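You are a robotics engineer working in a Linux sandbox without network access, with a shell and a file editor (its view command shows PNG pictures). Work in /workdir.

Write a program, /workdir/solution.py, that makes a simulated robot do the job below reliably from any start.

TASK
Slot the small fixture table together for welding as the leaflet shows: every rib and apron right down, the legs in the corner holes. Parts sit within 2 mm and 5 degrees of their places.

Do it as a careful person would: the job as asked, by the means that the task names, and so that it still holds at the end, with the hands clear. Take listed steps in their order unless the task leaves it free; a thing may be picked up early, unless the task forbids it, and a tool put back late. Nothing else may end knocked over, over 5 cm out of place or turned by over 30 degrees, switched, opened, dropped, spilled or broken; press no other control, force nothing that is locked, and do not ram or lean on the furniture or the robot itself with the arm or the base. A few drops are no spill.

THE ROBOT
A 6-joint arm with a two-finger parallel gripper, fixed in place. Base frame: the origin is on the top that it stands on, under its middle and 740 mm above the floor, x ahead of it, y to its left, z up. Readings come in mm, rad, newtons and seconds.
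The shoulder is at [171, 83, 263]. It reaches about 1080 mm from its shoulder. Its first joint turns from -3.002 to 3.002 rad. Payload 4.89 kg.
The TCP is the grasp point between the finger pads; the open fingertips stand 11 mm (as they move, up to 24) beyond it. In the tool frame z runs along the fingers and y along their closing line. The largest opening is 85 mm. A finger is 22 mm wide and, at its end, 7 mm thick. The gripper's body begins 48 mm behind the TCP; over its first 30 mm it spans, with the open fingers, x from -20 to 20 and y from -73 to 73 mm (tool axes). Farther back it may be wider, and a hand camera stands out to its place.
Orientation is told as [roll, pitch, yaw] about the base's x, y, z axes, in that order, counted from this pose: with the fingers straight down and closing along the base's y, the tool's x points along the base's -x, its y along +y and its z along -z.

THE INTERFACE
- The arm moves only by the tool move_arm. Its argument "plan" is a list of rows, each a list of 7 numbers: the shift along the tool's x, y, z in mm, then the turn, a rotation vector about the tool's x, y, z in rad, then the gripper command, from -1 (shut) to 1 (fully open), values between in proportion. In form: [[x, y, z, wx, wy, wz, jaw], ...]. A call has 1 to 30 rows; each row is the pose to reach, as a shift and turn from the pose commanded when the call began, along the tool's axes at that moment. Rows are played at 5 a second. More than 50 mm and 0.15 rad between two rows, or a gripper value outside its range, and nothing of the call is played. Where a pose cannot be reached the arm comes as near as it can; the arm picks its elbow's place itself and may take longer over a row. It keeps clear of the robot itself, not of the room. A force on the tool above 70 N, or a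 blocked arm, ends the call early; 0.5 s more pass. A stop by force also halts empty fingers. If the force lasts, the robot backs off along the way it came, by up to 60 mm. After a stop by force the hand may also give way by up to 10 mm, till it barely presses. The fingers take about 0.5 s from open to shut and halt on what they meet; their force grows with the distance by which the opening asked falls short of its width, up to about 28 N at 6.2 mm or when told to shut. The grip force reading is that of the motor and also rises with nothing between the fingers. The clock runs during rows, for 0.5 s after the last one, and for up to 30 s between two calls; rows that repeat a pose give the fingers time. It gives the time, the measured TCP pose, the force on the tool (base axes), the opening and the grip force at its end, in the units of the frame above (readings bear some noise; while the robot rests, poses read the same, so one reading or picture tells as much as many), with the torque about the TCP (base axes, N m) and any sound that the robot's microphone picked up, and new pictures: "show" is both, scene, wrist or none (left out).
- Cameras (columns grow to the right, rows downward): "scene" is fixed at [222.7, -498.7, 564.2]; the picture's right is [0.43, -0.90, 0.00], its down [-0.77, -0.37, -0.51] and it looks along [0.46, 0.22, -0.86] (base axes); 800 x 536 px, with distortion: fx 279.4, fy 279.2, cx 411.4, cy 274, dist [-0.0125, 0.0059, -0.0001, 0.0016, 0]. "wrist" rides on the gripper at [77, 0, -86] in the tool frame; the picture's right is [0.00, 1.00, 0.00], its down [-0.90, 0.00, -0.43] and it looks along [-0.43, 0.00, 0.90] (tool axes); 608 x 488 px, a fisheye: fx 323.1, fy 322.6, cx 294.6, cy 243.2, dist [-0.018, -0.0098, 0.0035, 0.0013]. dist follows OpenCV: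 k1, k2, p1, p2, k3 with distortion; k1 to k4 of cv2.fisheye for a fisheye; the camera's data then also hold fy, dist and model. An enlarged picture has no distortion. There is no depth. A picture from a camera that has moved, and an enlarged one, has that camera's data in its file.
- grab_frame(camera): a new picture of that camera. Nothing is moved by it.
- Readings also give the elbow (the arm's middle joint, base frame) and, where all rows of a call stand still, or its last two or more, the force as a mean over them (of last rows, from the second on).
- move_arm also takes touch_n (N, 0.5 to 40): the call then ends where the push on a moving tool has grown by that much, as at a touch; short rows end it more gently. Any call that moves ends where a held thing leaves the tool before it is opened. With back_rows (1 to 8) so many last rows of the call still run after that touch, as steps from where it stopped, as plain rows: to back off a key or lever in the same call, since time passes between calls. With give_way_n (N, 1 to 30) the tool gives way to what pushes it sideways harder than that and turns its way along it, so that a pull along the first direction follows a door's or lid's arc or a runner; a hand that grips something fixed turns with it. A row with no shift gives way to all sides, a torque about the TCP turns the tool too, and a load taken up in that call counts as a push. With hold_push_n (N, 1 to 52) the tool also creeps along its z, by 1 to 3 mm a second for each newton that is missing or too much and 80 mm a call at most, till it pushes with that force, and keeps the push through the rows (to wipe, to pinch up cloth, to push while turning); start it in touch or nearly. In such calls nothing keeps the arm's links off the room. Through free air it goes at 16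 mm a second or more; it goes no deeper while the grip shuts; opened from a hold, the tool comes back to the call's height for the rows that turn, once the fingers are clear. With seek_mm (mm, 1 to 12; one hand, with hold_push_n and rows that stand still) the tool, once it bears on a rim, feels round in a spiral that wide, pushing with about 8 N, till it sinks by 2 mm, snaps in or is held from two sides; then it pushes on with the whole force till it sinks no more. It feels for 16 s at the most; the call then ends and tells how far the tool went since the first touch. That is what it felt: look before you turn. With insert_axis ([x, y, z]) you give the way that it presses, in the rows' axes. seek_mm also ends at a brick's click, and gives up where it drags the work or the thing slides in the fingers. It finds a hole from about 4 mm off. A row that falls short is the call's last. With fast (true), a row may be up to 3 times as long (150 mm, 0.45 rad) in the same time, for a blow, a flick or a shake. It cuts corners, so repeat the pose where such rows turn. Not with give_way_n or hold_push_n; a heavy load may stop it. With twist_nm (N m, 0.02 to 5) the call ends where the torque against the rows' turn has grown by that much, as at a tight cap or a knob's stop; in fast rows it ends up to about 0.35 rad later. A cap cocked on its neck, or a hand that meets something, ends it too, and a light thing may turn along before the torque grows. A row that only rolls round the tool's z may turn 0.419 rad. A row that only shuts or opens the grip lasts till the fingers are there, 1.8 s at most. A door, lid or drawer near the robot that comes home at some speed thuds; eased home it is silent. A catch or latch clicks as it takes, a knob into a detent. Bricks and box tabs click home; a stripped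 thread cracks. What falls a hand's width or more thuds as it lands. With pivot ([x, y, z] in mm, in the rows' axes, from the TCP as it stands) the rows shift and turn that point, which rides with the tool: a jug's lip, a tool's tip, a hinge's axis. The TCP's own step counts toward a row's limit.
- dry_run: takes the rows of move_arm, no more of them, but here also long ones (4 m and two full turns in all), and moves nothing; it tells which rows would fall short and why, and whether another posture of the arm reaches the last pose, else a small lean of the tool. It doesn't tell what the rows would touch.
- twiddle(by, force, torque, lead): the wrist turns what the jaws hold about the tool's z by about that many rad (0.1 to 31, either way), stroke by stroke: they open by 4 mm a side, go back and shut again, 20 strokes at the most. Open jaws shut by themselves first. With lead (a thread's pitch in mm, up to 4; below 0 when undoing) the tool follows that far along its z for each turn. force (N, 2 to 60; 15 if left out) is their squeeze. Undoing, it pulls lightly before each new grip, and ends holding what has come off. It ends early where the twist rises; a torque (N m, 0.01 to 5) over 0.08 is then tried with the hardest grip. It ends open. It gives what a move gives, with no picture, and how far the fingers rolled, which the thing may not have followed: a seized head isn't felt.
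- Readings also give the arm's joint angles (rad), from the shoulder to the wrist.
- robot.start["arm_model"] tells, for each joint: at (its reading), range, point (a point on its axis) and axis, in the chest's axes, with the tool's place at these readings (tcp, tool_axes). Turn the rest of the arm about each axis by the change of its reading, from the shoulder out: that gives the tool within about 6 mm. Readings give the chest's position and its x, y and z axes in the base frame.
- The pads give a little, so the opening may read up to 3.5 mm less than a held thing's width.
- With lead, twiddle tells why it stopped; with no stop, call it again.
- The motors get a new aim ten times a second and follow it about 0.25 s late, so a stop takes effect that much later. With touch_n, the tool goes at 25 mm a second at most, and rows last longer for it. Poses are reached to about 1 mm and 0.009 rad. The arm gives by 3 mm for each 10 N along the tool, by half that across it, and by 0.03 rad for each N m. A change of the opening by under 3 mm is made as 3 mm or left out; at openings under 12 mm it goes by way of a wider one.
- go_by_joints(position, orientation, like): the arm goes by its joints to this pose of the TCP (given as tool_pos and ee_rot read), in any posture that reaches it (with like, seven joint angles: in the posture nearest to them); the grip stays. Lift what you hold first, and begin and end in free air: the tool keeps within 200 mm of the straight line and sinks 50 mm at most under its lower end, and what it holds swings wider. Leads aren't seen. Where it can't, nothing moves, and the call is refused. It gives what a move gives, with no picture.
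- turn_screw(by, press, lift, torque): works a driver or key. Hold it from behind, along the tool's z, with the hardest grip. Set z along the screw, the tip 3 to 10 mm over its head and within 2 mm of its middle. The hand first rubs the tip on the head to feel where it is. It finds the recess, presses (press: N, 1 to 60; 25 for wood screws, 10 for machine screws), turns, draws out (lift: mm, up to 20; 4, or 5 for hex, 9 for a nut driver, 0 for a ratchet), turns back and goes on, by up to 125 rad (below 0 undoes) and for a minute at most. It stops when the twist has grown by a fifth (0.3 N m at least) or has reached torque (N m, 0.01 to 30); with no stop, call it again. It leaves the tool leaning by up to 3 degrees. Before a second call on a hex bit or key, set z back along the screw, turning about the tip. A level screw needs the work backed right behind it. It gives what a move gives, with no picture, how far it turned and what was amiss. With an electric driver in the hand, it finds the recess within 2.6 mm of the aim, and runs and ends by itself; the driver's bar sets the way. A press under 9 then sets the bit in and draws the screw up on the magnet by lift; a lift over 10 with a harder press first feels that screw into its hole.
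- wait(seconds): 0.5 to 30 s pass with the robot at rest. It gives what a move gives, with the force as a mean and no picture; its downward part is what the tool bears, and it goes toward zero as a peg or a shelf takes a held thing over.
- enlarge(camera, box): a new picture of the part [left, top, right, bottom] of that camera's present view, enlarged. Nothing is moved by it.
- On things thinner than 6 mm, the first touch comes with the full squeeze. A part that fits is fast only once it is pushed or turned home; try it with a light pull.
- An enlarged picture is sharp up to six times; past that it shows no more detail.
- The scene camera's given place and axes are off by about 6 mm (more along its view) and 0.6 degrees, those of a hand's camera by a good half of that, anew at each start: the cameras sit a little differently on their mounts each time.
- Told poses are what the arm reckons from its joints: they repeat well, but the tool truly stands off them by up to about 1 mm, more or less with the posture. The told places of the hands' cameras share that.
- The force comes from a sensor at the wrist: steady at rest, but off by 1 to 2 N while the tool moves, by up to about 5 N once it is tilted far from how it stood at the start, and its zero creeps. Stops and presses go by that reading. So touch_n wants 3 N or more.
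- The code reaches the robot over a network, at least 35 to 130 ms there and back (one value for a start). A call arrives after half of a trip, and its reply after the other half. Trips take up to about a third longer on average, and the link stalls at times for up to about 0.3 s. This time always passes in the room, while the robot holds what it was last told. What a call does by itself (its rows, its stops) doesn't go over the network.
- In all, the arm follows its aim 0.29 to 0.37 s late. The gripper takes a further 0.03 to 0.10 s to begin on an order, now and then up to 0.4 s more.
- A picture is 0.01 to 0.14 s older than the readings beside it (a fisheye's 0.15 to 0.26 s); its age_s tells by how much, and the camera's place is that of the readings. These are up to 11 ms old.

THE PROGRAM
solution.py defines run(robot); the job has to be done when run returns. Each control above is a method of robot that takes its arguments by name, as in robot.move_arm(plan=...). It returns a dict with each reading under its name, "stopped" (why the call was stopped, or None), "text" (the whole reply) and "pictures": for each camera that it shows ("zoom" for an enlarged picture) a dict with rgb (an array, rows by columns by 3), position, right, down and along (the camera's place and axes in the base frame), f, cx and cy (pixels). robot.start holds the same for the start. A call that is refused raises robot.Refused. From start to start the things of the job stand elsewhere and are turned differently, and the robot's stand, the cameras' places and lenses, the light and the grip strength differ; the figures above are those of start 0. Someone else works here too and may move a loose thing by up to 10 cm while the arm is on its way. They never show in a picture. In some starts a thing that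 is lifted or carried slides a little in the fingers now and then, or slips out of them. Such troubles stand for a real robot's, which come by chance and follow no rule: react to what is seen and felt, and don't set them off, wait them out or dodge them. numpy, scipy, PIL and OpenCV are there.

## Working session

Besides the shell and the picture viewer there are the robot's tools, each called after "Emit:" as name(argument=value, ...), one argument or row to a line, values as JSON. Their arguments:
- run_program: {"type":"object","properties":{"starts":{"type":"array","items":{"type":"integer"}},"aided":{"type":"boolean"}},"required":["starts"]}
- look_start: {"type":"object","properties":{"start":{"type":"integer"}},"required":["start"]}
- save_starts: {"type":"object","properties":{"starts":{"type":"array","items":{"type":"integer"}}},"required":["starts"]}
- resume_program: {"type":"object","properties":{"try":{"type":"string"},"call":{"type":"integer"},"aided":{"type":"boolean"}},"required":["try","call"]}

Start 0 reads:
time_s: 0.0
tool_pos: [495.1, -359.6, 307.2]
ee_rot: [0.0, 0.002, 0.0]
wrist_force: [0.0, 0.0, 0.0]
torque: [0.0, 0.0, 0.0]
finger_gap: 85.1
finger_force: 0.0
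joint angles: [-0.93, 0.187, 0.0, 1.724, 1.911, 1.571, -0.929]
elbow: [113.0, -59.0, 681.1]
chest position: [0.1, 0.1, 262.9]
chest axes: [[1.0, 0.0, 0.0], [0.0, 1.0, 0.0], [0.0, 0.0, 1.0]]
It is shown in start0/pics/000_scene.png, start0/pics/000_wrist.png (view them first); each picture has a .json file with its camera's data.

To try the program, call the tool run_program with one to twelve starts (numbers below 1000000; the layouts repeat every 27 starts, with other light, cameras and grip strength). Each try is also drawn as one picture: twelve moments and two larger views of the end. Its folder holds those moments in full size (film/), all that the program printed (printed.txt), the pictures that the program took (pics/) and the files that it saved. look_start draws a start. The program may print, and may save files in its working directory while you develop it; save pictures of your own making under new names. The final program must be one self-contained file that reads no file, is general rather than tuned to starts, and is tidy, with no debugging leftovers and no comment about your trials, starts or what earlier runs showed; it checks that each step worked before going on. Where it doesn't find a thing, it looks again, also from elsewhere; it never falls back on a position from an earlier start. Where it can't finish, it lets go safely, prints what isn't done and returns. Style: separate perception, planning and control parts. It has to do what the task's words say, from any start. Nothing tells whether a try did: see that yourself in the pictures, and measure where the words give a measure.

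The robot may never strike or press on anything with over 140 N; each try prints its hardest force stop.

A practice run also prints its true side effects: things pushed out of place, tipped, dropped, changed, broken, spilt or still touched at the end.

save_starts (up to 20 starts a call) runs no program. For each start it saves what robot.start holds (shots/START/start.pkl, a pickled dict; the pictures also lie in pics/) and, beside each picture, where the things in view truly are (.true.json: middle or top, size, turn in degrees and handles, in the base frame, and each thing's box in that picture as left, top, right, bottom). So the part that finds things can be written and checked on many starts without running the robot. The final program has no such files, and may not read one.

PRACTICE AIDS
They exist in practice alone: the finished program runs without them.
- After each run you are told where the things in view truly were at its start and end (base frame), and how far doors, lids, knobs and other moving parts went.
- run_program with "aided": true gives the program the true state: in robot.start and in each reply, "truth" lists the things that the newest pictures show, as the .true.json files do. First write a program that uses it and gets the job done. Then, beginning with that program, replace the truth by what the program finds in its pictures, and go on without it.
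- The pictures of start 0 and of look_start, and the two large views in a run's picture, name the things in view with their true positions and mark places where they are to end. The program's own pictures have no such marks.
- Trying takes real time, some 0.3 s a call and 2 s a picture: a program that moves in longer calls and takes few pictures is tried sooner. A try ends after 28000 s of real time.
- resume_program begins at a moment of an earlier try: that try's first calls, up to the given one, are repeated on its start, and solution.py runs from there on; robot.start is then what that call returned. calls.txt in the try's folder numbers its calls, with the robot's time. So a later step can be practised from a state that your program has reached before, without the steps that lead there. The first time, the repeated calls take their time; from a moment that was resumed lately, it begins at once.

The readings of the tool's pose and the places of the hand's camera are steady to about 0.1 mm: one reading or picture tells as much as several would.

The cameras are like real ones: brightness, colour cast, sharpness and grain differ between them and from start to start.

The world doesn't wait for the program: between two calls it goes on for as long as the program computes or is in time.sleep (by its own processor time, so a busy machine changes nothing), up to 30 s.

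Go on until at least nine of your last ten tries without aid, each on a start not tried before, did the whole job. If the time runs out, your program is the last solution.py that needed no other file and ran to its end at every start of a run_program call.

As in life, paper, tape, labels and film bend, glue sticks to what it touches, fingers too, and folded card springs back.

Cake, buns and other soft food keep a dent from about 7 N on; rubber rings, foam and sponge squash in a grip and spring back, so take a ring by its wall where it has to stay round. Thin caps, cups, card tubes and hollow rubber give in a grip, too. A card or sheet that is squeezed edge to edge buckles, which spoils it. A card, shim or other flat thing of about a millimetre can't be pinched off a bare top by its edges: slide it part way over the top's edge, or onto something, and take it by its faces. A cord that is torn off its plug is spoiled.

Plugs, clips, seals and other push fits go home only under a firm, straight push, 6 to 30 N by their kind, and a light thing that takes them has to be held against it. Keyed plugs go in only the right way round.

```bash
cd /workdir; ls -laR . | head -50; cat start0/pics/*.json; nproc; free -g; python3 -c "import cv2, scipy, numpy; print(cv2.__version__, scipy.__version__, numpy.__version__)"
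```

```text
.:
total 16
drwxr-xr-x  4 agent agent 4096 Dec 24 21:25 .
drwxr-xr-x 22 root  root  4096 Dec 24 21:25 ..
drwxr-xr-x  2 agent agent 4096 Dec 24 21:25 pics
drwxr-xr-x  3 agent agent 4096 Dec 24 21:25 start0

./pics:
total 8
drwxr-xr-x 2 agent agent 4096 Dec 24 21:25 .
drwxr-xr-x 4 agent agent 4096 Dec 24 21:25 ..

./start0:
total 12
drwxr-xr-x 3 agent agent 4096 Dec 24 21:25 .
drwxr-xr-x 4 agent agent 4096 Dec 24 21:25 ..
drwxr-xr-x 2 agent agent 4096 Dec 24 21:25 pics

./start0/pics:
total 980
drwxr-xr-x 2 agent agent   4096 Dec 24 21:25 .
drwxr-xr-x 3 agent agent   4096 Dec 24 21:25 ..
-rw-r--r-- 1 agent agent    274 Jan  1  1970 000_scene.json
-rw-r--r-- 1 agent agent 566413 Jan  1  1970 000_scene.png
-rw-r--r-- 1 agent agent    266 Jan  1  1970 000_wrist.json
-rw-r--r-- 1 agent agent 417277 Jan  1  1970 000_wrist.png
{"position": [222.7, -498.7, 564.2], "right": [0.4301, -0.9028, 0.0], "down": [-0.7746, -0.3691, -0.5136], "along": [0.4636, 0.2209, -0.858], "f": 279.4, "cx": 411.4, "cy": 274.0, "fy": 279.2, "dist": [-0.0125, 0.0059, -0.0001, 0.0016, 0], "model": "radial", "age_s": 0.109}{"position": [417.7, -359.0, 393.2], "right": [0.0016, 1.0, 0.0019], "down": [0.9033, -0.0022, 0.429], "along": [0.429, 0.001, -0.9033], "f": 323.1, "cx": 294.6, "cy": 243.2, "fy": 322.6, "dist": [-0.018, -0.0098, 0.0035, 0.0013], "model": "fisheye", "age_s": 0.191}2
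               total        used        free      shared  buff/cache   available
Mem:               3           0           3           0           0           3
Swap:              0           0           0
4.12.0 1.16.1 2.3.5
```

View /workdir/start0/pics/000_scene.png

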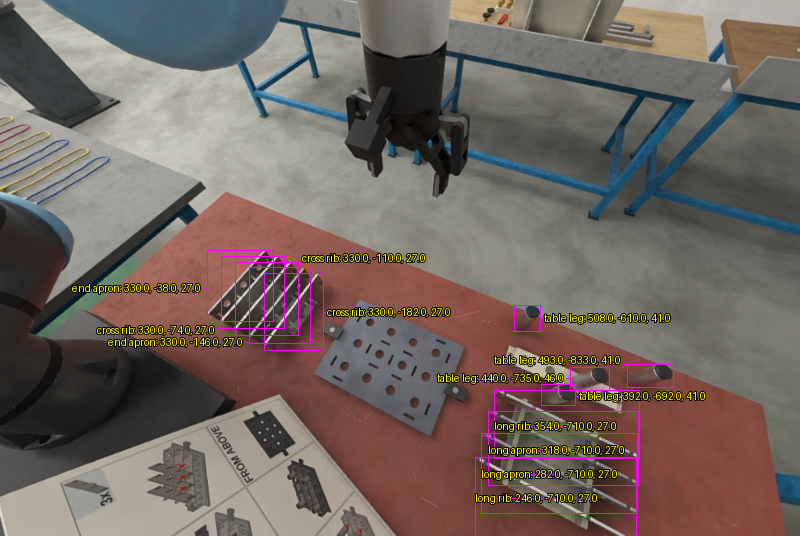

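View /workdir/start0/pics/000_wrist.png

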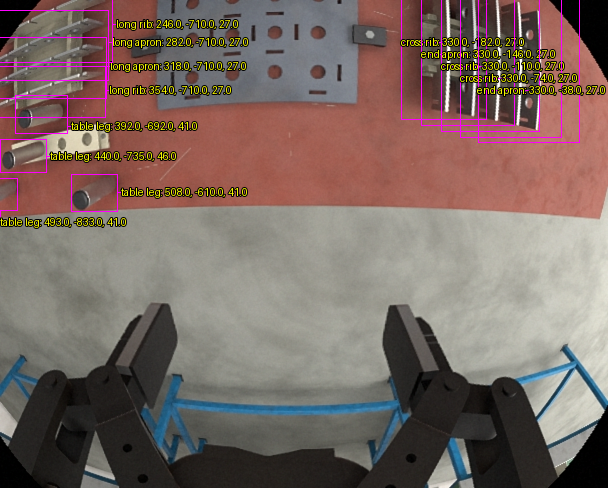

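Emit:
save_starts(
  starts=[0,1,2,3,4,5,6,7,8,9,10,11,12,13,14,15,16,17,18,19],
)

```text
shots/0: start.pkl, pics/000_scene.true.json, pics/000_wrist.true.json
shots/1: start.pkl, pics/000_scene.true.json, pics/000_wrist.true.json
shots/2: start.pkl, pics/000_scene.true.json, pics/000_wrist.true.json
shots/3: start.pkl, pics/000_scene.true.json, pics/000_wrist.true.json
shots/4: start.pkl, pics/000_scene.true.json, pics/000_wrist.true.json
shots/5: start.pkl, pics/000_scene.true.json, pics/000_wrist.true.json
shots/6: start.pkl, pics/000_scene.true.json, pics/000_wrist.true.json
shots/7: start.pkl, pics/000_scene.true.json, pics/000_wrist.true.json
shots/8: start.pkl, pics/000_scene.true.json, pics/000_wrist.true.json
shots/9: start.pkl, pics/000_scene.true.json, pics/000_wrist.true.json
shots/10: start.pkl, pics/000_scene.true.json, pics/000_wrist.true.json
shots/11: start.pkl, pics/000_scene.true.json, pics/000_wrist.true.json
shots/12: start.pkl, pics/000_scene.true.json, pics/000_wrist.true.json
shots/13: start.pkl, pics/000_scene.true.json, pics/000_wrist.true.json
shots/14: start.pkl, pics/000_scene.true.json, pics/000_wrist.true.json
shots/15: start.pkl, pics/000_scene.true.json, pics/000_wrist.true.json
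shots/16: start.pkl, pics/000_scene.true.json, pics/000_wrist.true.json
shots/17: start.pkl, pics/000_scene.true.json, pics/000_wrist.true.json
shots/18: start.pkl, pics/000_scene.true.json, pics/000_wrist.true.json
shots/19: start.pkl, pics/000_scene.true.json, pics/000_wrist.true.json
```

Emit:
save_starts(
  starts=[20,21,22,23,24,25,26,27,28,29],
)

```text
shots/20: start.pkl, pics/000_scene.true.json, pics/000_wrist.true.json
shots/21: start.pkl, pics/000_scene.true.json, pics/000_wrist.true.json
shots/22: start.pkl, pics/000_scene.true.json, pics/000_wrist.true.json
shots/23: start.pkl, pics/000_scene.true.json, pics/000_wrist.true.json
shots/24: start.pkl, pics/000_scene.true.json, pics/000_wrist.true.json
shots/25: start.pkl, pics/000_scene.true.json, pics/000_wrist.true.json
shots/26: start.pkl, pics/000_scene.true.json, pics/000_wrist.true.json
shots/27: start.pkl, pics/000_scene.true.json, pics/000_wrist.true.json
shots/28: start.pkl, pics/000_scene.true.json, pics/000_wrist.true.json
shots/29: start.pkl, pics/000_scene.true.json, pics/000_wrist.true.json
```

```bash
cd /workdir; ls -R shots/0; cat shots/0/pics/000_scene.true.json; echo; python3 -c "
import pickle
s=pickle.load(open('shots/0/start.pkl','rb'))
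for k,v in s.items():
    if k=='pictures':
        for c,p in v.items():
            print(c,{a:(b.shape if hasattr(b,'shape') and b.ndim==3 else b) for a,b in p.items()})
    else: print(k,':',v)
"
```

```text
shots/0:
pics
start.pkl

shots/0/pics:
000_scene.json
000_scene.png
000_scene.true.json
000_wrist.json
000_wrist.png
000_wrist.true.json
{"time_s": 0.0, "things": [{"name": "long rib", "centre": [354.0, -710.0, 27.0], "size": [220.0, 4.0, 46.0], "yaw": 90.0, "tilt": 0, "foot_top_z": [5.0, 50.0], "box": [494, 390, 639, 458]}, {"name": "long apron", "centre": [318.0, -710.0, 27.0], "size": [220.0, 4.0, 46.0], "yaw": 90.0, "tilt": 0, "foot_top_z": [5.0, 50.0], "box": [488, 411, 638, 485]}, {"name": "long apron", "centre": [282.0, -710.0, 27.0], "size": [220.0, 4.0, 46.0], "yaw": 90.0, "tilt": 0, "foot_top_z": [5.0, 50.0], "box": [481, 433, 637, 513]}, {"name": "long rib", "centre": [246.0, -710.0, 27.0], "size": [220.0, 4.0, 46.0], "yaw": 90.0, "tilt": 0, "foot_top_z": [5.0, 50.0], "box": [475, 457, 636, 545]}, {"name": "cross rib", "centre": [330.0, -182.0, 27.0], "size": [170.0, 4.0, 46.0], "yaw": 180.0, "tilt": 0, "foot_top_z": [5.0, 50.0], "box": [264, 273, 323, 350]}, {"name": "end apron", "centre": [330.0, -146.0, 27.0], "size": [170.0, 4.0, 46.0], "yaw": 180.0, "tilt": 0, "foot_top_z": [5.0, 50.0], "box": [249, 267, 310, 343]}, {"name": "cross rib", "centre": [330.0, -110.0, 27.0], "size": [170.0, 4.0, 46.0], "yaw": 180.0, "tilt": 0, "foot_top_z": [5.0, 50.0], "box": [235, 262, 298, 335]}, {"name": "cross rib", "centre": [330.0, -74.0, 27.0], "size": [170.0, 4.0, 46.0], "yaw": 180.0, "tilt": 0, "foot_top_z": [5.0, 50.0], "box": [221, 256, 284, 328]}, {"name": "end apron", "centre": [330.0, -38.0, 27.0], "size": [170.0, 4.0, 46.0], "yaw": 180.0, "tilt": 0, "foot_top_z":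 [5.0, 50.0], "box": [207, 250, 273, 321]}, {"name": "table leg", "centre": [493.0, -833.0, 41.0], "size": [25.0, 25.0, 82.0], "yaw": 165.0, "tilt": 0, "foot_top_z": [0.0, 82.0], "box": [627, 364, 673, 387]}, {"name": "table leg", "centre": [440.0, -735.0, 46.0], "size": [25.0, 25.0, 82.0], "yaw": 90.0, "tilt": 0, "foot_top_z": [6.0, 87.0], "box": [570, 367, 609, 390]}, {"name": "table leg", "centre": [392.0, -692.0, 41.0], "size": [25.0, 25.0, 82.0], "yaw": 143.0, "tilt": 0, "foot_top_z": [0.0, 82.0], "box": [541, 384, 575, 405]}, {"name": "table leg", "centre": [508.0, -610.0, 41.0], "size": [25.0, 25.0, 82.0], "yaw": -175.0, "tilt": 0, "foot_top_z": [0.0, 82.0], "box": [514, 305, 540, 331]}]}
stopped : None
text : time_s: 0.0
tool_pos: [495.1, -359.6, 307.2]
ee_rot: [0.0, 0.002, 0.0]
wrist_force: [0.0, 0.0, 0.0]
torque: [0.0, 0.0, 0.0]
finger_gap: 85.1
finger_force: 0.0
joint angles: [-0.93, 0.187, 0.0, 1.724, 1.911, 1.571, -0.929]
elbow: [113.0, -59.0, 681.1]
chest position: [0.1, 0.1, 262.9]
chest axes: [[1.0, 0.0, 0.0], [0.0, 1.0, 0.0], [0.0, 0.0, 1.0]]
time_s : 0.0
tool_pos : [495.1, -359.6, 307.2]
ee_rot : [0.0, 0.002, 0.0]
wrist_force : [0.0, 0.0, 0.0]
torque : [0.0, 0.0, 0.0]
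finger_gap : 85.1
finger_force : 0.0
joint angles : [-0.93, 0.187, 0.0, 1.724, 1.911, 1.571, -0.929]
elbow : [113.0, -59.0, 681.1]
chest position : [0.1, 0.1, 262.9]
chest axes : [[1.0, 0.0, 0.0], [0.0, 1.0, 0.0], [0.0, 0.0, 1.0]]
scene {'position': array([ 222.7, -498.7,  564.2]), 'right': array([ 0.4301, -0.9028,  0.    ]), 'down': array([-0.7746, -0.3691, -0.5136]), 'along': array([ 0.4636,  0.2209, -0.858 ]), 'f': 279.4, 'cx': 411.4, 'cy': 274.0, 'fy': 279.2, 'dist': array([-0.0125,  0.0059, -0.0001,  0.0016,  0.    ]), 'model': 'radial', 'age_s': 0.109, 'rgb': (536, 800, 3)}
wrist {'position': array([ 417.7, -359. ,  393.2]), 'right': array([0.0016, 1.    , 0.0019]), 'down': array([ 0.9033, -0.0022,  0.429 ]), 'along': array([ 0.429 ,  0.001 , -0.9033]), 'f': 323.1, 'cx': 294.6, 'cy': 243.2, 'fy': 322.6, 'dist': array([-0.018 , -0.0098,  0.0035,  0.0013]), 'model': 'fisheye', 'age_s': 0.191, 'rgb': (488, 608, 3)}
arm_model : {'at': [-0.92991, 0.1871, 0.0, 1.72456, 1.91096, 1.57149, -0.92921], 'range': [[-2.96706, 2.96706], [-1.65806, 1.95477], [0.0, 0.0], [0.03491, 2.86234], [-1.15192, 4.76475], [-2.96706, 2.96706], [-3.05433, 3.05433]], 'point': [[60.0, 0.0, 0.0], [170.6, 82.5, 0.0], [170.6, 82.5, 0.0], [112.9, -59.2, 417.6], [333.8, -355.3, 286.6], [435.6, -279.4, 286.6], [495.3, -359.5, 186.5]], 'axis': [[0.0, 0.0, 1.0], [0.8015, 0.598, 0.0], [0.0, 0.0, 0.0], [0.8015, 0.598, 0.0], [-0.8015, -0.598, 0.0], [-0.598, 0.8015, 0.0007], [-0.001, 0.0001, -1.0]], 'slides': [False, False, False, False, False, False, False], 'tcp': [495.2, -359.5, 44.5], 'tool_axes': [[-1.0, 0.0005, 0.001], [0.0005, 1.0, 0.0001], [-0.001, 0.0001, -1.0]]}
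```

```bash
cd /workdir; mkdir -p dev; python3 -c "
import cv2,numpy as np
for n,rng in enumerate([range(0,9),range(9,18),range(18,27)]):
    ims=[]
    for i in rng:
        im=cv2.imread(f'shots/{i}/pics/000_scene.png'); print(i,im.shape)
        im=cv2.resize(im,(660,442),interpolation=cv2.INTER_AREA)
        cv2.putText(im,str(i),(10,30),0,1,(0,255,255),2)
        ims.append(im)
    cv2.imwrite(f'dev/m{n}.png',np.vstack([np.hstack(ims[j*3:j*3+3]) for j in range(3)]))
"
```

```text
0 (536, 800, 3)
1 (536, 800, 3)
2 (536, 800, 3)
3 (536, 800, 3)
4 (536, 800, 3)
5 (536, 800, 3)
6 (536, 800, 3)
7 (536, 800, 3)
8 (536, 800, 3)
9 (536, 800, 3)
10 (536, 800, 3)
11 (536, 800, 3)
12 (536, 800, 3)
13 (536, 800, 3)
14 (536, 800, 3)
15 (536, 800, 3)
16 (536, 800, 3)
17 (536, 800, 3)
18 (536, 800, 3)
19 (536, 800, 3)
20 (536, 800, 3)
21 (536, 800, 3)
22 (536, 800, 3)
23 (536, 800, 3)
24 (536, 800, 3)
25 (536, 800, 3)
26 (536, 800, 3)
```

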